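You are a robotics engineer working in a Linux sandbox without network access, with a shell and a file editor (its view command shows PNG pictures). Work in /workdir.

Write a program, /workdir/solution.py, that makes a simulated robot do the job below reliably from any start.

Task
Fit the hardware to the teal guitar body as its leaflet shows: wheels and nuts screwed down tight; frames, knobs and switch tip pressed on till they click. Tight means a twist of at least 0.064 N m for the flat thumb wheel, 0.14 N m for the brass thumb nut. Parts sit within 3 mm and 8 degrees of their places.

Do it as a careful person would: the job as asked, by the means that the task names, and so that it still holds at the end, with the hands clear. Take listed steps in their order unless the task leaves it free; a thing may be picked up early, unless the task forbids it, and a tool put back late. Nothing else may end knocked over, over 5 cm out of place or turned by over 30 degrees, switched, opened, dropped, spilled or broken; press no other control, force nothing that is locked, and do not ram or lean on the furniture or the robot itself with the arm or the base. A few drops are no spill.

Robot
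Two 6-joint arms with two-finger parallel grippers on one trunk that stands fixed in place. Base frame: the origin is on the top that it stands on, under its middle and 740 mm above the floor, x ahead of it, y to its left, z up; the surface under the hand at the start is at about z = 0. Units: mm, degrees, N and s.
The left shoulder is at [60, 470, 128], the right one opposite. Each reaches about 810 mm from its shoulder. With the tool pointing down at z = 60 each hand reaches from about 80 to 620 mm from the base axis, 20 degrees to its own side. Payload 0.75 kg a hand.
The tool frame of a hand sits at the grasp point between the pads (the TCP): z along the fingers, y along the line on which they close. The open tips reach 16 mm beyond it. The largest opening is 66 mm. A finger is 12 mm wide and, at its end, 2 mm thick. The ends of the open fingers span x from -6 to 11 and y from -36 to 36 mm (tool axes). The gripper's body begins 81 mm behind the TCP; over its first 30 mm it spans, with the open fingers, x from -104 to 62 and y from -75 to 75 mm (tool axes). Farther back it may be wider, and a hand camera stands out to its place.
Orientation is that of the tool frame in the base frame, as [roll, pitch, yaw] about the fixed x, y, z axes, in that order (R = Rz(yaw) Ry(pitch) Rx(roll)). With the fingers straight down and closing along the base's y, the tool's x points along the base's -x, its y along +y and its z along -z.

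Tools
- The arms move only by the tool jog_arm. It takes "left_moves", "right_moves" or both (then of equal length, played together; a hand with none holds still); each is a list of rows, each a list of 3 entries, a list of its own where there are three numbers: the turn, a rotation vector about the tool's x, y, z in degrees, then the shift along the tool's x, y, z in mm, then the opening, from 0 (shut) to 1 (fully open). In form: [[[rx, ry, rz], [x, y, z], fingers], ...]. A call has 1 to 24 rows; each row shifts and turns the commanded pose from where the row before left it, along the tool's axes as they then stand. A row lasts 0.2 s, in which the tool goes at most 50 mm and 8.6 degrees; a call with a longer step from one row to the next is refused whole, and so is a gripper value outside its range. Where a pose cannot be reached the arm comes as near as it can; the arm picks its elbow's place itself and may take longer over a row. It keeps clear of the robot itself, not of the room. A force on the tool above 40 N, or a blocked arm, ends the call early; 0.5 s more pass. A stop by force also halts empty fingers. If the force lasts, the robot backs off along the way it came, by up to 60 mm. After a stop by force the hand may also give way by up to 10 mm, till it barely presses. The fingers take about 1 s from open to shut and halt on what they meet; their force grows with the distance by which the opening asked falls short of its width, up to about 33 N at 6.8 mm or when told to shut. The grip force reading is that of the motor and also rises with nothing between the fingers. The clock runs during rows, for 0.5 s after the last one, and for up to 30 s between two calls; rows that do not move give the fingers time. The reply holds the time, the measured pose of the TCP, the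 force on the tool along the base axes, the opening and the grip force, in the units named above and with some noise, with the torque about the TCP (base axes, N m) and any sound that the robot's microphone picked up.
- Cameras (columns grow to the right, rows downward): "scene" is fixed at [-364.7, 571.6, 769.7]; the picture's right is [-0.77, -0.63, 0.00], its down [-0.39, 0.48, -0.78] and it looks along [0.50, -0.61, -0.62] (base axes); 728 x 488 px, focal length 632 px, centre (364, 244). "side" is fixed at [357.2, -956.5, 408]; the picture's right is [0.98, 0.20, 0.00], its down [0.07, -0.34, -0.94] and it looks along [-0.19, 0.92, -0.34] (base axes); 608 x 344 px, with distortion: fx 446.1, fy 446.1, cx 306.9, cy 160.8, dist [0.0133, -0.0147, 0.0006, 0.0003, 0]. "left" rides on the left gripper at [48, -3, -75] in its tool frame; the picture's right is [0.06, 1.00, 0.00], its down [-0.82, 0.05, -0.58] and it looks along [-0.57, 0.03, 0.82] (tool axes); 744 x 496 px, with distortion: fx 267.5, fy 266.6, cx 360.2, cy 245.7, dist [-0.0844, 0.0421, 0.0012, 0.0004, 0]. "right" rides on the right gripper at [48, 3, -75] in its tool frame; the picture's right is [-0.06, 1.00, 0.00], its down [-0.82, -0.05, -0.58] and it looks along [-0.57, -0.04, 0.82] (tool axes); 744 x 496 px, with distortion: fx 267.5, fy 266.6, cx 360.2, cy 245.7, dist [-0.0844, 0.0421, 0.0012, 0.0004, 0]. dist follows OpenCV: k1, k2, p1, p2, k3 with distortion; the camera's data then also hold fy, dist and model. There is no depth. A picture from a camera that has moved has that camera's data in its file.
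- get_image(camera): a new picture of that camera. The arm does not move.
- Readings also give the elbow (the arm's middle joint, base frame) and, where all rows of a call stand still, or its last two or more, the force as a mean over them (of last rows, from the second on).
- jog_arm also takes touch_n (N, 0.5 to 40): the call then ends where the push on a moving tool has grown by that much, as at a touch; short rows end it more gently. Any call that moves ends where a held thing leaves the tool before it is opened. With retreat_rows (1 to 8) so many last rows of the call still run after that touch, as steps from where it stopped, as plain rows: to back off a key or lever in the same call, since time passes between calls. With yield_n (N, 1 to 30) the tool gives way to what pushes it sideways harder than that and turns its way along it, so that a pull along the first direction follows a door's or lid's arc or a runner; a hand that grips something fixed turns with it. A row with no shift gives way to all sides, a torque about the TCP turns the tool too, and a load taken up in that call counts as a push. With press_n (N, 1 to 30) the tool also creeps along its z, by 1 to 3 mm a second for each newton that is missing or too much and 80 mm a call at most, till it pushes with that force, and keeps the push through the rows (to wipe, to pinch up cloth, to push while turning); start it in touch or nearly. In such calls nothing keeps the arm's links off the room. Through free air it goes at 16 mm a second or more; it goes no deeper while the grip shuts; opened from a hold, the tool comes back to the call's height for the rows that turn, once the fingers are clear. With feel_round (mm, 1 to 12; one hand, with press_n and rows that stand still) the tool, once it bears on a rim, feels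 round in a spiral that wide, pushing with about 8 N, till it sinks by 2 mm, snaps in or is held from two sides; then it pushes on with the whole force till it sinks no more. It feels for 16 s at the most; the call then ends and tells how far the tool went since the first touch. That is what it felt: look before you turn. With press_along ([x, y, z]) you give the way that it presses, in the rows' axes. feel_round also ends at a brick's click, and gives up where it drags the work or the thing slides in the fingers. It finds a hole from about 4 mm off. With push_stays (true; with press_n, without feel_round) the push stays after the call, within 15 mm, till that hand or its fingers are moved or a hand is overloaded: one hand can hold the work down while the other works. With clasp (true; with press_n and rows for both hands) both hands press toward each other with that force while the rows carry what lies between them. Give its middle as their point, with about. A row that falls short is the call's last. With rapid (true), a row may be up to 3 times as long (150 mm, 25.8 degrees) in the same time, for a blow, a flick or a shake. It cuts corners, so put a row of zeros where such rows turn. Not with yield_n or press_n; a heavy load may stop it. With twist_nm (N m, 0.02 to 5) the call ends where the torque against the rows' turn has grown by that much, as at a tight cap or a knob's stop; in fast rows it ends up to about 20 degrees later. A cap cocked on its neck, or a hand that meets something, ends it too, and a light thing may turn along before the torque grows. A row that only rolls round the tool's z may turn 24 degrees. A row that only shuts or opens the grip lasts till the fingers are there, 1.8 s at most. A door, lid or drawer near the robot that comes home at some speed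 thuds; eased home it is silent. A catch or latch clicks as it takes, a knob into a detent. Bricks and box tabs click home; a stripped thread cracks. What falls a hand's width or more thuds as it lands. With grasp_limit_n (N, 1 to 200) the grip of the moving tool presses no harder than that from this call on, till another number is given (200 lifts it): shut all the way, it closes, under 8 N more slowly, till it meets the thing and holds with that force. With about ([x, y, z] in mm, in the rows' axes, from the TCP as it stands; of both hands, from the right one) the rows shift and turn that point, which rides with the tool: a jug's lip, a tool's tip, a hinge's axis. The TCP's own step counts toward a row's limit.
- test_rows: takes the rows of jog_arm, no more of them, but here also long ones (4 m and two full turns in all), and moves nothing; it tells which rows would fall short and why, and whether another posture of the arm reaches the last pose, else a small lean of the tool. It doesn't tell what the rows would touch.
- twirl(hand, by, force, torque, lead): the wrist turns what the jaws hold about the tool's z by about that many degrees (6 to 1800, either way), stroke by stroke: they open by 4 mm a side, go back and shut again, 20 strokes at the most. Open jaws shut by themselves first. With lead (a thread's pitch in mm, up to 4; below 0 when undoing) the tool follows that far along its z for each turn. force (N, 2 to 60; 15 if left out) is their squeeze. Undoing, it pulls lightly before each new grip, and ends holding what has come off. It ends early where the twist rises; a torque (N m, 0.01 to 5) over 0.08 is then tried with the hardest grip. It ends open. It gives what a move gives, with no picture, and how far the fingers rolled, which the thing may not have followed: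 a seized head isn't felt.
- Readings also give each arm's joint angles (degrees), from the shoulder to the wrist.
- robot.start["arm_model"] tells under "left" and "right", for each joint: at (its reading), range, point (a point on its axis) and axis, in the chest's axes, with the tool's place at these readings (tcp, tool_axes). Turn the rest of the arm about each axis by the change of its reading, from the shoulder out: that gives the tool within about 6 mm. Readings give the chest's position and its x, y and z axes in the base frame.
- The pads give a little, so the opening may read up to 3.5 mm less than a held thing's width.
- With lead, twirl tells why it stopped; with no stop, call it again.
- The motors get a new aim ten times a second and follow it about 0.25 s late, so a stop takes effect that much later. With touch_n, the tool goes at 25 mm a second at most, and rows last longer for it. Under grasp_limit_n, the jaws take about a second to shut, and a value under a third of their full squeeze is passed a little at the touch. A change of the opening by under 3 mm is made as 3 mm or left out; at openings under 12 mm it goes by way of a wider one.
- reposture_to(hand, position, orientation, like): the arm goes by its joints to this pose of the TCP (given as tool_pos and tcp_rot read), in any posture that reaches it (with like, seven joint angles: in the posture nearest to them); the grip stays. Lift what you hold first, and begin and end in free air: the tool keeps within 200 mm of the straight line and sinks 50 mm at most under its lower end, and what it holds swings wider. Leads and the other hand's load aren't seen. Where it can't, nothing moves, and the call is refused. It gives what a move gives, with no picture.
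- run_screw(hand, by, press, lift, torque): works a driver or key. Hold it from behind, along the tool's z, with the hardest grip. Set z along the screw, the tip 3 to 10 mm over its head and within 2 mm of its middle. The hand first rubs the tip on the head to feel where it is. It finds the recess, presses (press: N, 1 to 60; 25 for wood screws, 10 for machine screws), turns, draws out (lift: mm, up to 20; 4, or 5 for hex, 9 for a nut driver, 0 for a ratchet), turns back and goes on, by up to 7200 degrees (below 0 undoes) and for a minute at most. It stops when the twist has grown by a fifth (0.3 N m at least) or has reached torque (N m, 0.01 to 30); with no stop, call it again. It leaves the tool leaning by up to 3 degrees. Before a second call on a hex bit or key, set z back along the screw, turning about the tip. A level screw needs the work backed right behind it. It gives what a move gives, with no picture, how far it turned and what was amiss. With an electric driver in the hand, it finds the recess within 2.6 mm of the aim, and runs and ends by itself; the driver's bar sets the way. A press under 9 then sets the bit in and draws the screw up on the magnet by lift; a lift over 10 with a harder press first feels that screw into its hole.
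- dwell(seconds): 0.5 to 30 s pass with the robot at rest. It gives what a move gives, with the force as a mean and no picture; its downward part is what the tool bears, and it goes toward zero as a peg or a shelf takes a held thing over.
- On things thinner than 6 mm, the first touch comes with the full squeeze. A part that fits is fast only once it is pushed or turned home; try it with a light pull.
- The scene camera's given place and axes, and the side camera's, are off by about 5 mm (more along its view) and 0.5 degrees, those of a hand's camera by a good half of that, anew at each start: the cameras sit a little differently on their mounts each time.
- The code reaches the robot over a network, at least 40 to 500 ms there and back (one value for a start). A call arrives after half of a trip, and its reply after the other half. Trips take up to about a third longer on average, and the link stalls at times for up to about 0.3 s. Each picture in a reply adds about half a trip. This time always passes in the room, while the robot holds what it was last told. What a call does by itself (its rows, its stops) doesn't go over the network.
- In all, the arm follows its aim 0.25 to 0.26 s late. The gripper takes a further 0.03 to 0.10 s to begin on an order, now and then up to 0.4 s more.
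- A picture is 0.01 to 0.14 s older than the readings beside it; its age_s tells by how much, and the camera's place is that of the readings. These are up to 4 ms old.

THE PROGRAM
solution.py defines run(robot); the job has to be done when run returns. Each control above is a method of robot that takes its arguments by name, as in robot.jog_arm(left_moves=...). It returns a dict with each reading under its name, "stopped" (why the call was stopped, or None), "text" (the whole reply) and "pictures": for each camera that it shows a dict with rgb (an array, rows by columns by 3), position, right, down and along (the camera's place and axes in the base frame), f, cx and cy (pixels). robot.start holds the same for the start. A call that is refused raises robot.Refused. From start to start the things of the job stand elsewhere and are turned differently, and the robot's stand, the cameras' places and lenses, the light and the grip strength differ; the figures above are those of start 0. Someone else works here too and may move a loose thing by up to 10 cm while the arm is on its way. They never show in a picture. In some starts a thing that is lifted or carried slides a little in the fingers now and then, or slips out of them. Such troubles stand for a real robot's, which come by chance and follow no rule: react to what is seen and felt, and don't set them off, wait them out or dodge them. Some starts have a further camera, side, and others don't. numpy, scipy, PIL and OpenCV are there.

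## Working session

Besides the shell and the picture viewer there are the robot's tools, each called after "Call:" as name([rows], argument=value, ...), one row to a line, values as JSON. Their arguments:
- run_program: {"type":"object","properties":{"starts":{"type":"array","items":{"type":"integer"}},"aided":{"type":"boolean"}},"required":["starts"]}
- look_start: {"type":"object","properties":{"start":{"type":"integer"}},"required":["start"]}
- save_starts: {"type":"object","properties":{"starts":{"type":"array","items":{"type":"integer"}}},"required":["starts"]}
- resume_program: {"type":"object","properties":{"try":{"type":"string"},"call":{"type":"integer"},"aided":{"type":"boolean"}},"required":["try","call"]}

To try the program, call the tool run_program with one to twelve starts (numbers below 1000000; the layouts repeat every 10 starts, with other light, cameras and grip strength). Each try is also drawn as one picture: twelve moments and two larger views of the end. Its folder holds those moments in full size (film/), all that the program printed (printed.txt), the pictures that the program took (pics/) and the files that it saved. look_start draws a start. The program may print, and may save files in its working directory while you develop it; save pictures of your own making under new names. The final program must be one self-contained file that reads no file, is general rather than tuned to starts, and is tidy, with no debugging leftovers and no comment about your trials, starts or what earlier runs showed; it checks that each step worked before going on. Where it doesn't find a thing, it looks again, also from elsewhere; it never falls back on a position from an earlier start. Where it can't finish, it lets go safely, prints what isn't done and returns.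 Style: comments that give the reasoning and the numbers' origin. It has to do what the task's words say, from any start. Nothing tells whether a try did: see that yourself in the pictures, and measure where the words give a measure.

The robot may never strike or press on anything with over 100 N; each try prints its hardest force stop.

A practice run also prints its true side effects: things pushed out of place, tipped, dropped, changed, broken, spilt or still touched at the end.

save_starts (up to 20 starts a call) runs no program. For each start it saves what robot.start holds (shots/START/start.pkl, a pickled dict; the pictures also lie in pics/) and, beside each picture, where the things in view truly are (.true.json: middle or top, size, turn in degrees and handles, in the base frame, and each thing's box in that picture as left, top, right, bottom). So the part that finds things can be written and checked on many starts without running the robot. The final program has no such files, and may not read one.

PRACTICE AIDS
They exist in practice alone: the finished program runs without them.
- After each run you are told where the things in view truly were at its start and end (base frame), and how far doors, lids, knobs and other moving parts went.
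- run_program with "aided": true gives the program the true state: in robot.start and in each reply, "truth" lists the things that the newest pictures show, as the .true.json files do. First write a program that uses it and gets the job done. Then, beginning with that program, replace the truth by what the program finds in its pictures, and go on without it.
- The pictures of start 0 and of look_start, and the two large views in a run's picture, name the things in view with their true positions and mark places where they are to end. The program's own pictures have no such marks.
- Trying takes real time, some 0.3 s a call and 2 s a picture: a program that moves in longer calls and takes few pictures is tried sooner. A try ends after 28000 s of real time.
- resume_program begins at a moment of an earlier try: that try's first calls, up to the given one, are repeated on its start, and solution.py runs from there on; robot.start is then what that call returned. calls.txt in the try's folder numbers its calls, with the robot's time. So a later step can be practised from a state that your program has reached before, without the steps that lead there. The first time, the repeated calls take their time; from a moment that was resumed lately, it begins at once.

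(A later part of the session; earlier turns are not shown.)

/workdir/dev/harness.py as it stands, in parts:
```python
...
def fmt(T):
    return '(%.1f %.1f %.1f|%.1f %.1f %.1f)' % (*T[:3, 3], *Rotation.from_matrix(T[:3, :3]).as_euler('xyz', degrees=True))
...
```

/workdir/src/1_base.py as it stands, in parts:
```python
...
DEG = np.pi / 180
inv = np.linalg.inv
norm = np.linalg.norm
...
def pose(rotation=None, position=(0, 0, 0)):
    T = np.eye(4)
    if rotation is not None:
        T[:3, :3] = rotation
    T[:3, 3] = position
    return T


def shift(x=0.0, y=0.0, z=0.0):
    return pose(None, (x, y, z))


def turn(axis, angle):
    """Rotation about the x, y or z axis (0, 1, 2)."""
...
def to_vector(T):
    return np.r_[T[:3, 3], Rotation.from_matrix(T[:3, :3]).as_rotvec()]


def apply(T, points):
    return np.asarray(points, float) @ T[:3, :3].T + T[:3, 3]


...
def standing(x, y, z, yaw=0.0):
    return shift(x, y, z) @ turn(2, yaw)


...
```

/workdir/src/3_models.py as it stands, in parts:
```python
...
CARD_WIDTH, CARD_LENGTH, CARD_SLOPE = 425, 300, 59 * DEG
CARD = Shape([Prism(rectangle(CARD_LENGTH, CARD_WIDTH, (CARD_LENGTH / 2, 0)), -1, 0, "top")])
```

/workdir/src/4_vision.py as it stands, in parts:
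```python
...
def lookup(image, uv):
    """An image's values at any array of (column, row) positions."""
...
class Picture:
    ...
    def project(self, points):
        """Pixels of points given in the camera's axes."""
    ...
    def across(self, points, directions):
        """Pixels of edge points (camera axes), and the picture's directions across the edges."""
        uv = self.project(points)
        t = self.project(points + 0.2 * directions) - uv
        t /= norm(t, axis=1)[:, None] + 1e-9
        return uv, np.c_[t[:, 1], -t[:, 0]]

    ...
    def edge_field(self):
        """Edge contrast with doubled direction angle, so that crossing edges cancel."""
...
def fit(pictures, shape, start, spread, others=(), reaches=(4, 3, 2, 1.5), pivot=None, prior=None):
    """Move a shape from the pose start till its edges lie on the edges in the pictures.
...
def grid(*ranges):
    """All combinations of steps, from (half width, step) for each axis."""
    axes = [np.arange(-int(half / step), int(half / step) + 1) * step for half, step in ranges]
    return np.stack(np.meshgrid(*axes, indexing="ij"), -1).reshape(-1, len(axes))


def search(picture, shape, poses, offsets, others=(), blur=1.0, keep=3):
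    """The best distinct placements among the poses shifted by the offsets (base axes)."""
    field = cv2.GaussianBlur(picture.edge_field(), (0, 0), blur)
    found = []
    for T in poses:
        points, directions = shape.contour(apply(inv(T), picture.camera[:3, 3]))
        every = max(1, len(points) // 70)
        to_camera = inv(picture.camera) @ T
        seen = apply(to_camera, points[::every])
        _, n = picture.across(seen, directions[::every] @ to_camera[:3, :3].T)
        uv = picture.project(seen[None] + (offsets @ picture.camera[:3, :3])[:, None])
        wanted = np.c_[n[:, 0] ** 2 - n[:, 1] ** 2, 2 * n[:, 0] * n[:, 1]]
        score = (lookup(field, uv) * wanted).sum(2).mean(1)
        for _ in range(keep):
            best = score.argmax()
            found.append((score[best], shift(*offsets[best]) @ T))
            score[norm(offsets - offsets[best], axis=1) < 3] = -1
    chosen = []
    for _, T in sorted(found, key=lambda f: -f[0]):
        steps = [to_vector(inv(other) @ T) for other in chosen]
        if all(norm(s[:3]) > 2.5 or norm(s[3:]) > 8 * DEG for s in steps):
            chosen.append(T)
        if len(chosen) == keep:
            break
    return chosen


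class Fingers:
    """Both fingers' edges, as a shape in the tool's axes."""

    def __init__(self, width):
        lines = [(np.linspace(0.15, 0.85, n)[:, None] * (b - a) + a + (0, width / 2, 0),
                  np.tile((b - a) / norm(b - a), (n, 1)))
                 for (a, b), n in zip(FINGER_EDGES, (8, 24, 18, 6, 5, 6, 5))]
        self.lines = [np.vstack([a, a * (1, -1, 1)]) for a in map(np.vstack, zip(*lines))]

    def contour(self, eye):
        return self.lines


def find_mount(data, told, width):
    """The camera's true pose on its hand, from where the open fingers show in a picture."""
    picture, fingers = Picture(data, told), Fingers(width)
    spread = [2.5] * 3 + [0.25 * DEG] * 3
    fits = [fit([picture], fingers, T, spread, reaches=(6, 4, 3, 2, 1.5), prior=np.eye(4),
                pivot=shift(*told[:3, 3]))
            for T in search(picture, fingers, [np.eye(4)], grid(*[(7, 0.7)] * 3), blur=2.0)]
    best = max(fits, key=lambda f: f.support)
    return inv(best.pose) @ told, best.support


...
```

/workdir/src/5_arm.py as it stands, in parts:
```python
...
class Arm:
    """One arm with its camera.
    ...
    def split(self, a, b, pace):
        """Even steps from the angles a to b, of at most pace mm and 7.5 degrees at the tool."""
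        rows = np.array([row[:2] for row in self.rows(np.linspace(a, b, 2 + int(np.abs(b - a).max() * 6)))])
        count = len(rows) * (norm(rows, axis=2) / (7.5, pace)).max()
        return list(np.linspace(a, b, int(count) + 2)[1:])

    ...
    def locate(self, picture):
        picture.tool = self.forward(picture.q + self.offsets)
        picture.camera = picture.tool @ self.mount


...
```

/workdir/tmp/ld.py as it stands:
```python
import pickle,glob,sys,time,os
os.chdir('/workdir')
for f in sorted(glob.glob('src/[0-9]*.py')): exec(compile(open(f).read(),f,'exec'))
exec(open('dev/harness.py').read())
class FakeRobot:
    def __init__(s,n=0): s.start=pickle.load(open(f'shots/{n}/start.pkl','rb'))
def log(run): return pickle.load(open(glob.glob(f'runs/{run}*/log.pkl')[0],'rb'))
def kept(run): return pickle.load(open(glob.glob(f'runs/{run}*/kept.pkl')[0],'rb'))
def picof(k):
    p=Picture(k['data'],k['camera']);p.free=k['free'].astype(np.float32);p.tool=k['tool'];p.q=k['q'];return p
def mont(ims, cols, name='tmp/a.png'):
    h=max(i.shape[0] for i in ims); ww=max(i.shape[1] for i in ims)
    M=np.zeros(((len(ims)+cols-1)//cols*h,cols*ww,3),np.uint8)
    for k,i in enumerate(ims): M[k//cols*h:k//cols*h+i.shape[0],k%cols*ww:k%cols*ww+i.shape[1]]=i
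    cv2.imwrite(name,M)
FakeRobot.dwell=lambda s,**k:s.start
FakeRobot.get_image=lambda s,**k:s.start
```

Call:
run_program(starts=[11,2,13,4,15,6,17,8,19], aided=true)

```text
start 11: the program ran to its end; ended at 168 s after 123 calls; force stops 0; side effects: none; picture: runs/018_start11/film.png
truly, at the start (base frame, mm): silver pickup middle [317.0, 229.0, 17.0], turned -28.0 degrees; black pickup middle [203.0, 268.0, 17.0], turned -9.0 degrees; silver bridge middle [135.0, -20.0, 7.0], turned 168.0 degrees; black tailpiece middle [255.0, -274.0, 6.0], turned -74.0 degrees; black switch ring middle [450.0, 240.0, 16.0], turned -90.0 degrees; white pickguard middle [448.0, 345.0, 16.0], turned -90.0 degrees; cream pickup frame middle [558.0, 315.0, 5.0], turned 170.0 degrees; cream pickup frame middle [293.0, 336.0, 5.0], turned -142.0 degrees; flat thumb wheel middle [355.0, -311.0, 15.0], turned -92.0 degrees; brass thumb nut middle [544.0, -246.0, 6.0], turned -36.0 degrees; flat thumb wheel middle [410.0, -313.0, 15.0], turned -92.0 degrees; brass thumb nut middle [72.0, -254.0, 6.0], turned 99.0 degrees; gold guitar knob middle [604.0, -350.0, 8.0], turned -155.0 degrees; gold guitar knob middle [47.0, -192.0, 8.0], turned -124.0 degrees; black guitar knob middle [133.0, -267.0, 8.0], turned -155.0 degrees; black guitar knob middle [521.0, -364.0, 8.0], turned -93.0 degrees
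truly, at the end (base frame, mm): silver pickup middle [317.0, 229.0, 17.0], turned -28.0 degrees; black pickup middle [203.0, 268.0, 17.0], turned -9.0 degrees; silver bridge middle [135.0, -20.0, 7.0], turned 168.0 degrees; black tailpiece middle [255.0, -274.0, 6.0], turned -74.0 degrees; black switch ring middle [450.0, 240.0, 16.0], turned -90.0 degrees; white pickguard middle [448.0, 345.0, 16.0], turned -90.0 degrees; cream pickup frame middle [558.0, 315.0, 5.0], turned 170.0 degrees; cream pickup frame middle [293.0, 336.0, 5.0], turned -142.0 degrees; flat thumb wheel middle [355.0, -311.0, 15.0], turned -92.0 degrees; brass thumb nut middle [544.0, -246.0, 6.0], turned -36.0 degrees; flat thumb wheel middle [410.0, -313.0, 15.0], turned -92.0 degrees; brass thumb nut middle [72.0, -254.0, 6.0], turned 99.0 degrees; gold guitar knob middle [604.0, -350.0, 8.0], turned -155.0 degrees; gold guitar knob middle [47.0, -192.0, 8.0], turned -124.0 degrees; black guitar knob middle [133.0, -267.0, 8.0], turned -155.0 degrees; black guitar knob middle [521.0, -364.0, 8.0], turned -93.0 degrees

start 2: the program ran to its end; ended at 170 s after 123 calls; force stops 0; side effects: none; picture: runs/018_start2/film.png
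truly, at the start (base frame, mm): silver pickup middle [120.0, 267.0, 17.0], turned -97.0 degrees; black pickup middle [390.0, 264.0, 17.0], turned 2.0 degrees; silver bridge middle [71.0, -316.0, 7.0], turned -71.0 degrees; black tailpiece middle [250.0, -329.0, 6.0], turned -86.0 degrees; black switch ring middle [496.0, 251.0, 16.0], turned -88.0 degrees; white pickguard middle [490.0, 356.0, 16.0], turned -88.0 degrees; cream pickup frame middle [109.0, -3.0, 5.0], turned -113.0 degrees; cream pickup frame middle [276.0, 237.0, 5.0], turned -67.0 degrees; flat thumb wheel middle [365.0, -305.0, 15.0], turned -90.0 degrees; brass thumb nut middle [328.0, -373.0, 6.0], turned 16.0 degrees; flat thumb wheel middle [420.0, -305.0, 15.0], turned -90.0 degrees; brass thumb nut middle [180.0, -263.0, 6.0], turned -74.0 degrees; gold guitar knob middle [520.0, -454.0, 8.0], turned 127.0 degrees; gold guitar knob middle [136.0, -186.0, 8.0], turned -154.0 degrees; black guitar knob middle [545.0, -349.0, 8.0], turned 35.0 degrees; black guitar knob middle [183.0, -383.0, 8.0], turned 148.0 degrees
truly, at the end (base frame, mm): silver pickup middle [120.0, 267.0, 17.0], turned -97.0 degrees; black pickup middle [390.0, 264.0, 17.0], turned 2.0 degrees; silver bridge middle [71.0, -316.0, 7.0], turned -71.0 degrees; black tailpiece middle [250.0, -329.0, 6.0], turned -86.0 degrees; black switch ring middle [496.0, 251.0, 16.0], turned -88.0 degrees; white pickguard middle [490.0, 356.0, 16.0], turned -88.0 degrees; cream pickup frame middle [109.0, -3.0, 5.0], turned -113.0 degrees; cream pickup frame middle [276.0, 237.0, 5.0], turned -67.0 degrees; flat thumb wheel middle [365.0, -305.0, 15.0], turned -90.0 degrees; brass thumb nut middle [328.0, -373.0, 6.0], turned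 16.0 degrees; flat thumb wheel middle [420.0, -305.0, 15.0], turned -90.0 degrees; brass thumb nut middle [180.0, -263.0, 6.0], turned -74.0 degrees; gold guitar knob middle [520.0, -454.0, 8.0], turned 127.0 degrees; gold guitar knob middle [136.0, -186.0, 8.0], turned -154.0 degrees; black guitar knob middle [545.0, -349.0, 8.0], turned 35.0 degrees; black guitar knob middle [183.0, -383.0, 8.0], turned 148.0 degrees

start 13: the program ran to its end; ended at 112 s after 123 calls; force stops 0; side effects: none; picture: runs/018_start13/film.png
truly, at the start (base frame, mm): silver pickup middle [136.0, 221.0, 17.0], turned -84.0 degrees; black pickup middle [259.0, 302.0, 17.0], turned -7.0 degrees; silver bridge middle [537.0, -322.0, 7.0], turned -69.0 degrees; black tailpiece middle [242.0, -353.0, 6.0], turned -96.0 degrees; black switch ring middle [434.0, 235.0, 16.0], turned -93.0 degrees; white pickguard middle [438.0, 340.0, 16.0], turned -93.0 degrees; cream pickup frame middle [345.0, 242.0, 5.0], turned -91.0 degrees; cream pickup frame middle [566.0, 279.0, 5.0], turned 84.0 degrees; flat thumb wheel middle [365.0, -305.0, 15.0], turned -90.0 degrees; brass thumb nut middle [283.0, -399.0, 6.0], turned 103.0 degrees; flat thumb wheel middle [420.0, -305.0, 15.0], turned -90.0 degrees; brass thumb nut middle [231.0, -453.0, 6.0], turned 74.0 degrees; gold guitar knob middle [133.0, -142.0, 8.0], turned 61.0 degrees; gold guitar knob middle [291.0, -302.0, 8.0], turned -88.0 degrees; black guitar knob middle [9.0, -281.0, 8.0], turned -73.0 degrees; black guitar knob middle [36.0, -175.0, 8.0], turned -143.0 degrees
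truly, at the end (base frame, mm): silver pickup middle [136.0, 221.0, 17.0], turned -84.0 degrees; black pickup middle [259.0, 302.0, 17.0], turned -7.0 degrees; silver bridge middle [537.0, -322.0, 7.0], turned -69.0 degrees; black tailpiece middle [242.0, -353.0, 6.0], turned -96.0 degrees; black switch ring middle [434.0, 235.0, 16.0], turned -93.0 degrees; white pickguard middle [438.0, 340.0, 16.0], turned -93.0 degrees; cream pickup frame middle [345.0, 242.0, 5.0], turned -91.0 degrees; cream pickup frame middle [566.0, 279.0, 5.0], turned 84.0 degrees; flat thumb wheel middle [365.0, -305.0, 15.0], turned -90.0 degrees; brass thumb nut middle [283.0, -399.0, 6.0], turned 103.0 degrees; flat thumb wheel middle [420.0, -305.0, 15.0], turned -90.0 degrees; brass thumb nut middle [231.0, -453.0, 6.0], turned 74.0 degrees; gold guitar knob middle [133.0, -142.0, 8.0], turned 61.0 degrees; gold guitar knob middle [291.0, -302.0, 8.0], turned -88.0 degrees; black guitar knob middle [9.0, -281.0, 8.0], turned -73.0 degrees; black guitar knob middle [36.0, -175.0, 8.0], turned -143.0 degrees

start 4: the program ran to its end; ended at 109 s after 123 calls; force stops 0; side effects: none; picture: runs/018_start4/film.png
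truly, at the start (base frame, mm): silver pickup middle [112.0, 203.0, 17.0], turned 78.0 degrees; black pickup middle [263.0, 373.0, 17.0], turned -59.0 degrees; silver bridge middle [294.0, -290.0, 7.0], turned -63.0 degrees; black tailpiece middle [552.0, -360.0, 6.0], turned 5.0 degrees; black switch ring middle [479.0, 267.0, 16.0], turned -116.0 degrees; white pickguard middle [524.0, 362.0, 16.0], turned -116.0 degrees; cream pickup frame middle [354.0, 309.0, 5.0], turned 6.0 degrees; cream pickup frame middle [218.0, 280.0, 5.0], turned 65.0 degrees; flat thumb wheel middle [381.0, -333.0, 15.0], turned -91.0 degrees; brass thumb nut middle [206.0, -387.0, 6.0], turned 111.0 degrees; flat thumb wheel middle [436.0, -333.0, 15.0], turned -91.0 degrees; brass thumb nut middle [437.0, -433.0, 12.0], turned 139.0 degrees; gold guitar knob middle [118.0, -204.0, 8.0], turned 89.0 degrees; gold guitar knob middle [45.0, -307.0, 8.0], turned 28.0 degrees; black guitar knob middle [312.0, -416.0, 8.0], turned 13.0 degrees; black guitar knob middle [152.0, -317.0, 8.0], turned 23.0 degrees
truly, at the end (base frame, mm): silver pickup middle [112.0, 203.0, 17.0], turned 78.0 degrees; black pickup middle [263.0, 373.0, 17.0], turned -59.0 degrees; silver bridge middle [294.0, -290.0, 7.0], turned -63.0 degrees; black tailpiece middle [552.0, -360.0, 6.0], turned 5.0 degrees; black switch ring middle [479.0, 267.0, 16.0], turned -116.0 degrees; white pickguard middle [524.0, 362.0, 16.0], turned -116.0 degrees; cream pickup frame middle [354.0, 309.0, 5.0], turned 6.0 degrees; cream pickup frame middle [218.0, 280.0, 5.0], turned 65.0 degrees; flat thumb wheel middle [381.0, -333.0, 15.0], turned -91.0 degrees; brass thumb nut middle [206.0, -387.0, 6.0], turned 111.0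 degrees; flat thumb wheel middle [436.0, -333.0, 15.0], turned -91.0 degrees; brass thumb nut middle [437.0, -433.0, 12.0], turned 139.0 degrees; gold guitar knob middle [118.0, -204.0, 8.0], turned 89.0 degrees; gold guitar knob middle [45.0, -307.0, 8.0], turned 28.0 degrees; black guitar knob middle [312.0, -416.0, 8.0], turned 13.0 degrees; black guitar knob middle [152.0, -317.0, 8.0], turned 23.0 degrees

start 15: the program ran to its end; ended at 150 s after 123 calls; force stops 0; side effects: none; picture: runs/018_start15/film.png
truly, at the start (base frame, mm): silver pickup middle [330.0, 239.0, 17.0], turned -125.0 degrees; black pickup middle [316.0, 393.0, 17.0], turned -52.0 degrees; silver bridge middle [131.0, -138.0, 7.0], turned 157.0 degrees; black tailpiece middle [515.0, -398.0, 6.0], turned 144.0 degrees; black switch ring middle [438.0, 228.0, 16.0], turned -88.0 degrees; white pickguard middle [433.0, 333.0, 16.0], turned -88.0 degrees; cream pickup frame middle [585.0, 360.0, 5.0], turned -134.0 degrees; cream pickup frame middle [147.0, 273.0, 5.0], turned 6.0 degrees; flat thumb wheel middle [365.0, -305.0, 15.0], turned -90.0 degrees; brass thumb nut middle [333.0, -441.0, 10.0], turned 66.0 degrees; flat thumb wheel middle [420.0, -305.0, 15.0], turned -90.0 degrees; brass thumb nut middle [523.0, -179.0, 6.0], turned -91.0 degrees; gold guitar knob middle [221.0, -373.0, 8.0], turned 99.0 degrees; gold guitar knob middle [154.0, -292.0, 8.0], turned 107.0 degrees; black guitar knob middle [213.0, -268.0, 8.0], turned -172.0 degrees; black guitar knob middle [261.0, -317.0, 8.0], turned 140.0 degrees
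truly, at the end (base frame, mm): silver pickup middle [330.0, 239.0, 17.0], turned -125.0 degrees; black pickup middle [316.0, 393.0, 17.0], turned -52.0 degrees; silver bridge middle [131.0, -138.0, 7.0], turned 157.0 degrees; black tailpiece middle [515.0, -398.0, 6.0], turned 144.0 degrees; black switch ring middle [438.0, 228.0, 16.0], turned -88.0 degrees; white pickguard middle [433.0, 333.0, 16.0], turned -88.0 degrees; cream pickup frame middle [585.0, 360.0, 5.0], turned -134.0 degrees; cream pickup frame middle [147.0, 273.0, 5.0], turned 6.0 degrees; flat thumb wheel middle [365.0, -305.0, 15.0], turned -90.0 degrees; brass thumb nut middle [333.0, -441.0, 10.0], turned 66.0 degrees; flat thumb wheel middle [420.0, -305.0, 15.0], turned -90.0 degrees; brass thumb nut middle [523.0, -179.0, 6.0], turned -91.0 degrees; gold guitar knob middle [221.0, -373.0, 8.0], turned 99.0 degrees; gold guitar knob middle [154.0, -292.0, 8.0], turned 107.0 degrees; black guitar knob middle [213.0, -268.0, 8.0], turned -172.0 degrees; black guitar knob middle [261.0, -317.0, 8.0], turned 140.0 degrees

start 6: the program ran to its end; ended at 123 s after 123 calls; force stops 0; side effects: none; picture: runs/018_start6/film.png
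truly, at the start (base frame, mm): silver pickup middle [227.0, 369.0, 17.0], turned 91.0 degrees; black pickup middle [566.0, 329.0, 17.0], turned 13.0 degrees; silver bridge middle [89.0, -123.0, 7.0], turned 156.0 degrees; black tailpiece middle [322.0, -268.0, 6.0], turned -101.0 degrees; black switch ring middle [367.0, 238.0, 16.0], turned -116.0 degrees; white pickguard middle [411.0, 333.0, 16.0], turned -116.0 degrees; cream pickup frame middle [113.0, 111.0, 5.0], turned -130.0 degrees; cream pickup frame middle [69.0, 235.0, 5.0], turned -50.0 degrees; flat thumb wheel middle [362.0, -347.0, 15.0], turned -82.0 degrees; brass thumb nut middle [516.0, -291.0, 6.0], turned -20.0 degrees; flat thumb wheel middle [416.0, -339.0, 15.0], turned -82.0 degrees; brass thumb nut middle [556.0, -419.0, 6.0], turned -85.0 degrees; gold guitar knob middle [155.0, -223.0, 8.0], turned -96.0 degrees; gold guitar knob middle [285.0, -445.0, 8.0], turned -165.0 degrees; black guitar knob middle [27.0, -316.0, 8.0], turned 139.0 degrees; black guitar knob middle [267.0, -354.0, 8.0], turned -40.0 degrees
truly, at the end (base frame, mm): silver pickup middle [227.0, 369.0, 17.0], turned 91.0 degrees; black pickup middle [566.0, 329.0, 17.0], turned 13.0 degrees; silver bridge middle [89.0, -123.0, 7.0], turned 156.0 degrees; black tailpiece middle [322.0, -268.0, 6.0], turned -101.0 degrees; black switch ring middle [367.0, 238.0, 16.0], turned -116.0 degrees; white pickguard middle [411.0, 333.0, 16.0], turned -116.0 degrees; cream pickup frame middle [113.0, 111.0, 5.0], turned -130.0 degrees; cream pickup frame middle [69.0, 235.0, 5.0], turned -50.0 degrees; flat thumb wheel middle [362.0, -347.0, 15.0], turned -82.0 degrees; brass thumb nut middle [516.0, -291.0, 6.0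], turned -20.0 degrees; flat thumb wheel middle [416.0, -339.0, 15.0], turned -82.0 degrees; brass thumb nut middle [556.0, -419.0, 6.0], turned -85.0 degrees; gold guitar knob middle [155.0, -223.0, 8.0], turned -96.0 degrees; gold guitar knob middle [285.0, -445.0, 8.0], turned -165.0 degrees; black guitar knob middle [27.0, -316.0, 8.0], turned 139.0 degrees; black guitar knob middle [267.0, -354.0, 8.0], turned -40.0 degrees

start 17: the program ran to its end; ended at 116 s after 123 calls; force stops 0; side effects: none; picture: runs/018_start17/film.png
truly, at the start (base frame, mm): silver pickup middle [244.0, 285.0, 17.0], turned -107.0 degrees; black pickup middle [29.0, 142.0, 17.0], turned -146.0 degrees; silver bridge middle [254.0, -284.0, 7.0], turned -100.0 degrees; black tailpiece middle [256.0, -332.0, 6.0], turned -89.0 degrees; black switch ring middle [454.0, 262.0, 16.0], turned -96.0 degrees; white pickguard middle [463.0, 366.0, 16.0], turned -96.0 degrees; cream pickup frame middle [352.0, 229.0, 5.0], turned -86.0 degrees; cream pickup frame middle [336.0, 322.0, 5.0], turned -174.0 degrees; flat thumb wheel middle [377.0, -333.0, 15.0], turned -80.0 degrees; brass thumb nut middle [72.0, -223.0, 6.0], turned 127.0 degrees; flat thumb wheel middle [431.0, -324.0, 15.0], turned -80.0 degrees; brass thumb nut middle [423.0, -447.0, 12.0], turned -120.0 degrees; gold guitar knob middle [546.0, -351.0, 8.0], turned -14.0 degrees; gold guitar knob middle [268.0, -444.0, 8.0], turned -33.0 degrees; black guitar knob middle [151.0, -120.0, 8.0], turned 11.0 degrees; black guitar knob middle [188.0, -380.0, 8.0], turned -100.0 degrees
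truly, at the end (base frame, mm): silver pickup middle [244.0, 285.0, 17.0], turned -107.0 degrees; black pickup middle [29.0, 142.0, 17.0], turned -146.0 degrees; silver bridge middle [254.0, -284.0, 7.0], turned -100.0 degrees; black tailpiece middle [256.0, -332.0, 6.0], turned -89.0 degrees; black switch ring middle [454.0, 262.0, 16.0], turned -96.0 degrees; white pickguard middle [463.0, 366.0, 16.0], turned -96.0 degrees; cream pickup frame middle [352.0, 229.0, 5.0], turned -86.0 degrees; cream pickup frame middle [336.0, 322.0, 5.0], turned -174.0 degrees; flat thumb wheel middle [377.0, -333.0, 15.0], turned -80.0 degrees; brass thumb nut middle [72.0, -223.0, 6.0], turned 127.0 degrees; flat thumb wheel middle [431.0, -324.0, 15.0], turned -80.0 degrees; brass thumb nut middle [423.0, -447.0, 12.0], turned -120.0 degrees; gold guitar knob middle [546.0, -351.0, 8.0], turned -14.0 degrees; gold guitar knob middle [268.0, -444.0, 8.0], turned -33.0 degrees; black guitar knob middle [151.0, -120.0, 8.0], turned 11.0 degrees; black guitar knob middle [188.0, -380.0, 8.0], turned -100.0 degrees

start 8: the program ran to its end; ended at 149 s after 123 calls; force stops 0; side effects: none; picture: runs/018_start8/film.png
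truly, at the start (base frame, mm): silver pickup middle [96.0, 89.0, 17.0], turned -127.0 degrees; black pickup middle [95.0, 297.0, 17.0], turned -166.0 degrees; silver bridge middle [249.0, -443.0, 7.0], turned 172.0 degrees; black tailpiece middle [247.0, -293.0, 6.0], turned 143.0 degrees; black switch ring middle [516.0, 269.0, 16.0], turned -63.0 degrees; white pickguard middle [467.0, 361.0, 16.0], turned -63.0 degrees; cream pickup frame middle [262.0, 274.0, 5.0], turned -91.0 degrees; cream pickup frame middle [375.0, 327.0, 5.0], turned 6.0 degrees; flat thumb wheel middle [332.0, -317.0, 15.0], turned -87.0 degrees; brass thumb nut middle [519.0, -317.0, 6.0], turned 167.0 degrees; flat thumb wheel middle [387.0, -314.0, 15.0], turned -87.0 degrees; brass thumb nut middle [384.0, -447.0, 12.0], turned -165.0 degrees; gold guitar knob middle [27.0, -160.0, 8.0], turned 134.0 degrees; gold guitar knob middle [124.0, -153.0, 8.0], turned -51.0 degrees; black guitar knob middle [172.0, -267.0, 8.0], turned -52.0 degrees; black guitar knob middle [63.0, -291.0, 8.0], turned 115.0 degrees
truly, at the end (base frame, mm): silver pickup middle [96.0, 89.0, 17.0], turned -127.0 degrees; black pickup middle [95.0, 297.0, 17.0], turned -166.0 degrees; silver bridge middle [249.0, -443.0, 7.0], turned 172.0 degrees; black tailpiece middle [247.0, -293.0, 6.0], turned 143.0 degrees; black switch ring middle [516.0, 269.0, 16.0], turned -63.0 degrees; white pickguard middle [467.0, 361.0, 16.0], turned -63.0 degrees; cream pickup frame middle [262.0, 274.0, 5.0], turned -91.0 degrees; cream pickup frame middle [375.0, 327.0, 5.0], turned 6.0 degrees; flat thumb wheel middle [332.0, -317.0, 15.0], turned -87.0 degrees; brass thumb nut middle [519.0, -317.0, 6.0], turned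 167.0 degrees; flat thumb wheel middle [387.0, -314.0, 15.0], turned -87.0 degrees; brass thumb nut middle [384.0, -447.0, 12.0], turned -165.0 degrees; gold guitar knob middle [27.0, -160.0, 8.0], turned 134.0 degrees; gold guitar knob middle [124.0, -153.0, 8.0], turned -51.0 degrees; black guitar knob middle [172.0, -267.0, 8.0], turned -52.0 degrees; black guitar knob middle [63.0, -291.0, 8.0], turned 115.0 degrees

start 19: the program ran to its end; ended at 130 s after 123 calls; force stops 0; side effects: none; picture: runs/018_start19/film.png
truly, at the start (base frame, mm): silver pickup middle [64.0, 274.0, 17.0], turned 21.0 degrees; black pickup middle [87.0, 90.0, 17.0], turned -35.0 degrees; silver bridge middle [501.0, -380.0, 7.0], turned 24.0 degrees; black tailpiece middle [116.0, -132.0, 6.0], turned 70.0 degrees; black switch ring middle [504.0, 257.0, 16.0], turned -111.0 degrees; white pickguard middle [540.0, 356.0, 16.0], turned -111.0 degrees; cream pickup frame middle [289.0, 254.0, 5.0], turned 94.0 degrees; cream pickup frame middle [240.0, 384.0, 5.0], turned 112.0 degrees; flat thumb wheel middle [334.0, -330.0, 15.0], turned -94.0 degrees; brass thumb nut middle [319.0, -426.0, 12.0], turned 142.0 degrees; flat thumb wheel middle [388.0, -333.0, 15.0], turned -94.0 degrees; brass thumb nut middle [386.0, -266.0, 6.0], turned -103.0 degrees; gold guitar knob middle [257.0, -292.0, 8.0], turned -178.0 degrees; gold guitar knob middle [303.0, -266.0, 8.0], turned -24.0 degrees; black guitar knob middle [478.0, -459.0, 8.0], turned -63.0 degrees; black guitar knob middle [140.0, -280.0, 8.0], turned -59.0 degrees
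truly, at the end (base frame, mm): silver pickup middle [64.0, 274.0, 17.0], turned 21.0 degrees; black pickup middle [87.0, 90.0, 17.0], turned -35.0 degrees; silver bridge middle [501.0, -380.0, 7.0], turned 24.0 degrees; black tailpiece middle [116.0, -132.0, 6.0], turned 70.0 degrees; black switch ring middle [504.0, 257.0, 16.0], turned -111.0 degrees; white pickguard middle [540.0, 356.0, 16.0], turned -111.0 degrees; cream pickup frame middle [289.0, 254.0, 5.0], turned 94.0 degrees; cream pickup frame middle [240.0, 384.0, 5.0], turned 112.0 degrees; flat thumb wheel middle [334.0, -330.0, 15.0], turned -94.0 degrees; brass thumb nut middle [319.0, -426.0, 12.0], turned 142.0 degrees; flat thumb wheel middle [388.0, -333.0, 15.0], turned -94.0 degrees; brass thumb nut middle [386.0, -266.0, 6.0], turned -103.0 degrees; gold guitar knob middle [257.0, -292.0, 8.0], turned -178.0 degrees; gold guitar knob middle [303.0, -266.0, 8.0], turned -24.0 degrees; black guitar knob middle [478.0, -459.0, 8.0], turned -63.0 degrees; black guitar knob middle [140.0, -280.0, 8.0], turned -59.0 degrees
```

```bash
cd /workdir; for r in runs/01[89]* runs/02*; do echo $r $(grep -c skip $r/notes.txt) $(grep -E "^\[[0-9]+\] (left|right) [0-4] " $r/notes.txt | awk '{print $(NF-1)}') $(tail -1 $r/notes.txt); grep -E "<|Trace" $r/notes.txt | cut -c1-170|head -3; done
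```

```text
runs/018_start11 0 0.96 0.94 0.94 0.95 0.93 0.97 0.92 0.95 0.93 0.9 [123] real 75 cpu 2
runs/018_start13 0 0.97 0.95 0.92 0.97 0.94 0.98 0.93 0.95 0.9 0.88 [123] real 63 cpu 2
runs/018_start15 0 0.95 0.94 0.93 0.97 0.96 0.94 0.91 0.96 0.89 0.92 [123] real 71 cpu 2
runs/018_start17 0 0.96 0.94 0.92 0.97 0.92 0.95 0.9 0.96 0.88 0.88 [123] real 64 cpu 2
runs/018_start19 0 0.97 0.96 0.94 0.97 0.95 0.97 0.92 0.95 0.93 0.91 [123] real 69 cpu 2
runs/018_start2 0 0.97 0.96 0.94 0.96 0.95 0.93 0.91 0.91 0.86 0.83 [123] real 77 cpu 2
runs/018_start4 0 0.94 0.94 0.93 0.95 0.92 0.96 0.93 0.95 0.85 0.92 [123] real 62 cpu 2
runs/018_start6 0 0.97 0.96 0.93 0.98 0.95 0.93 0.93 0.96 0.91 0.91 [123] real 67 cpu 2
runs/018_start8 0 0.97 0.95 0.93 0.95 0.95 0.99 0.9 0.94 0.89 0.86 [123] real 71 cpu 2
runs/02*grep: runs/02*/notes.txt: No such file or directory
grep: runs/02*/notes.txt: No such file or directory
tail: cannot open 'runs/02*/notes.txt' for reading: No such file or directory
grep: runs/02*/notes.txt: No such file or directory
```

```bash
cd /workdir
python3 - <<'E'
s=open('/workdir/src/4_vision.py').read()
a=s.index('def search(picture'); b=s.index('class Fingers')
s=s[:a]+'''def search(pictures, shape, poses, offsets, blur=1.0, keep=3):
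    """The best distinct placements among the poses shifted by the offsets (base axes)."""
    fields = [cv2.GaussianBlur(picture.edge_field(), (0, 0), blur) for picture in pictures]
    found = []
    for T in poses:
        score = np.zeros(len(offsets))
        for picture, field in zip(pictures, fields):
            points, directions = shape.contour(apply(inv(T), picture.camera[:3, 3]))
            every = max(1, len(points) // 70)
            to_camera = inv(picture.camera) @ T
            seen = apply(to_camera, points[::every])
            _, n = picture.across(seen, directions[::every] @ to_camera[:3, :3].T)
            uv = picture.project(seen[None] + (offsets @ picture.camera[:3, :3])[:, None])
            wanted = np.c_[n[:, 0] ** 2 - n[:, 1] ** 2, 2 * n[:, 0] * n[:, 1]]
            score += (lookup(field, uv) * wanted).sum(2).mean(1)
        for _ in range(keep):
            best = score.argmax()
            found.append((score[best], shift(*offsets[best]) @ T))
            score[norm(offsets - offsets[best], axis=1) < 3] = -1
    chosen = []
    for _, T in sorted(found, key=lambda f: -f[0]):
        steps = [to_vector(inv(other) @ T) for other in chosen]
        if all(norm(s[:3]) > 2.5 or norm(s[3:]) > 8 * DEG for s in steps):
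            chosen.append(T)
        if len(chosen) == keep:
            break
    return chosen


'''+s[b:]
s=s.replace("search(picture, fingers,","search([picture], fingers,")
open('/workdir/src/4_vision.py','w').write(s)
E
cat >> tmp/ld.py <<'E'
SCANS=['017_start0']+[f'018_start{n}' for n in (11,2,13,4,15,6,17,8,19)]
def scanset(run):
    """pictures re-located with the final calibration, body, truth"""
    import json
    B,cal=pickle.load(open(glob.glob(f'runs/{run}*/cal.pkl')[0],'rb')); arms={}
    n=int(run.split('start')[1])
    for side,off,m in cal: a=arms[side]=Arm(FakeRobot(n%20),side); a.offsets=off; a.mount=m
    P=[];T={}
    for k in kept(run):
        for t in k['truth'] or []: T[(t['name'],tuple(t['centre']))]=t
        if k['tag']=='scene': continue
        p=picof(k); p.side=k['side']; p.tag=k['tag']; arms[p.side].locate(p); P.append(p)
    return P,B,list(T.values()),arms
E
cat > tmp/t4.py <<'E'
exec(open('tmp/ld.py').read())
ims=[]
for run in SCANS:
    P,B,T,arms=scanset(run); C=[p for p in P if p.tag=='card']; t=time.time()
    poses=[standing(B[0,3]+190,0,0,a*DEG)@turn(1,-CARD_SLOPE) for a in np.arange(-9,10,1.5)]
    c=search(C,CARD,poses,grid((60,3),(100,3),(0,1)),blur=2.5)
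    f=max((fit(C,CARD,T,[20,20,5,.01,.02,.1],pivot=shift(*T[:3,3]),reaches=(8,5,3,2)) for T in c),key=lambda f:f.support)
    print(run,fmt(B),fmt(f.pose),round(f.support,2),f.count,round(time.time()-t,1))
    g=np.stack(np.meshgrid(np.arange(212,-212,-.7),np.arange(300,0,-.7)),-1); pts=apply(f.pose,np.c_[g[...,1].ravel(),g[...,0].ravel(),np.zeros(g[...,0].size)])
    acc=0;w=1e-9
    for p in P:
        s=apply(inv(p.camera),pts); uv=p.project(s); v=(p.camera[:3,3]-pts); ww=lookup(p.free,uv)*(s[:,2]>20)*((v@f.pose[:3,2]).clip(0)/norm(v,axis=1)**3*1e5)**6
        acc=acc+lookup(p.lens['rgb'].astype(np.float32),uv)*ww[:,None]; w=w+ww
    ims.append((acc/w[:,None]).reshape(*g.shape[:2],3).clip(0,255).astype(np.uint8)[:,:,::-1])
mont(ims[1:],3)
E
python3 tmp/t4.py
```

```text
017_start0 (336.9 -61.6 41.1|0.0 -0.0 0.1) (525.9 44.4 0.1|-2.1 -61.5 2.8) 0.56 1067 0.3
018_start11 (345.7 -56.4 41.3|-0.0 -0.0 0.7) (537.8 9.0 2.4|-0.3 -61.2 -0.4) 0.89 1000 0.3
018_start2 (340.9 -58.7 41.5|0.0 0.0 0.1) (517.2 -28.4 4.0|0.4 -60.8 0.5) 0.87 1070 0.3
018_start13 (335.0 -64.6 43.0|0.1 -0.1 0.1) (504.8 -67.2 9.1|-0.4 -58.9 1.5) 0.75 1047 0.3
018_start4 (340.9 -58.1 41.4|-0.0 0.0 -0.2) (515.5 -11.8 5.3|-1.2 -59.7 2.1) 0.82 1001 0.3
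018_start15 (339.9 -62.4 41.4|-0.0 0.0 -0.5) (527.2 59.0 2.8|-0.6 -61.0 -0.1) 0.87 1058 0.3
018_start6 (341.2 -65.9 41.3|0.0 -0.0 -0.4) (521.8 -38.0 4.5|0.7 -60.2 -1.3) 0.59 1075 0.3
018_start17 (342.0 -52.9 41.3|-0.0 0.0 0.7) (526.0 -34.4 3.5|0.5 -59.8 -2.0) 0.57 1070 0.3
018_start8 (337.6 -61.0 41.3|-0.0 -0.0 -0.5) (514.2 -27.7 5.9|0.1 -60.0 -0.5) 0.86 1057 0.3
018_start19 (333.4 -62.2 41.1|0.0 0.0 -0.1) (518.4 -22.1 10.1|-2.3 -57.2 2.8) 0.53 1017 0.3
```

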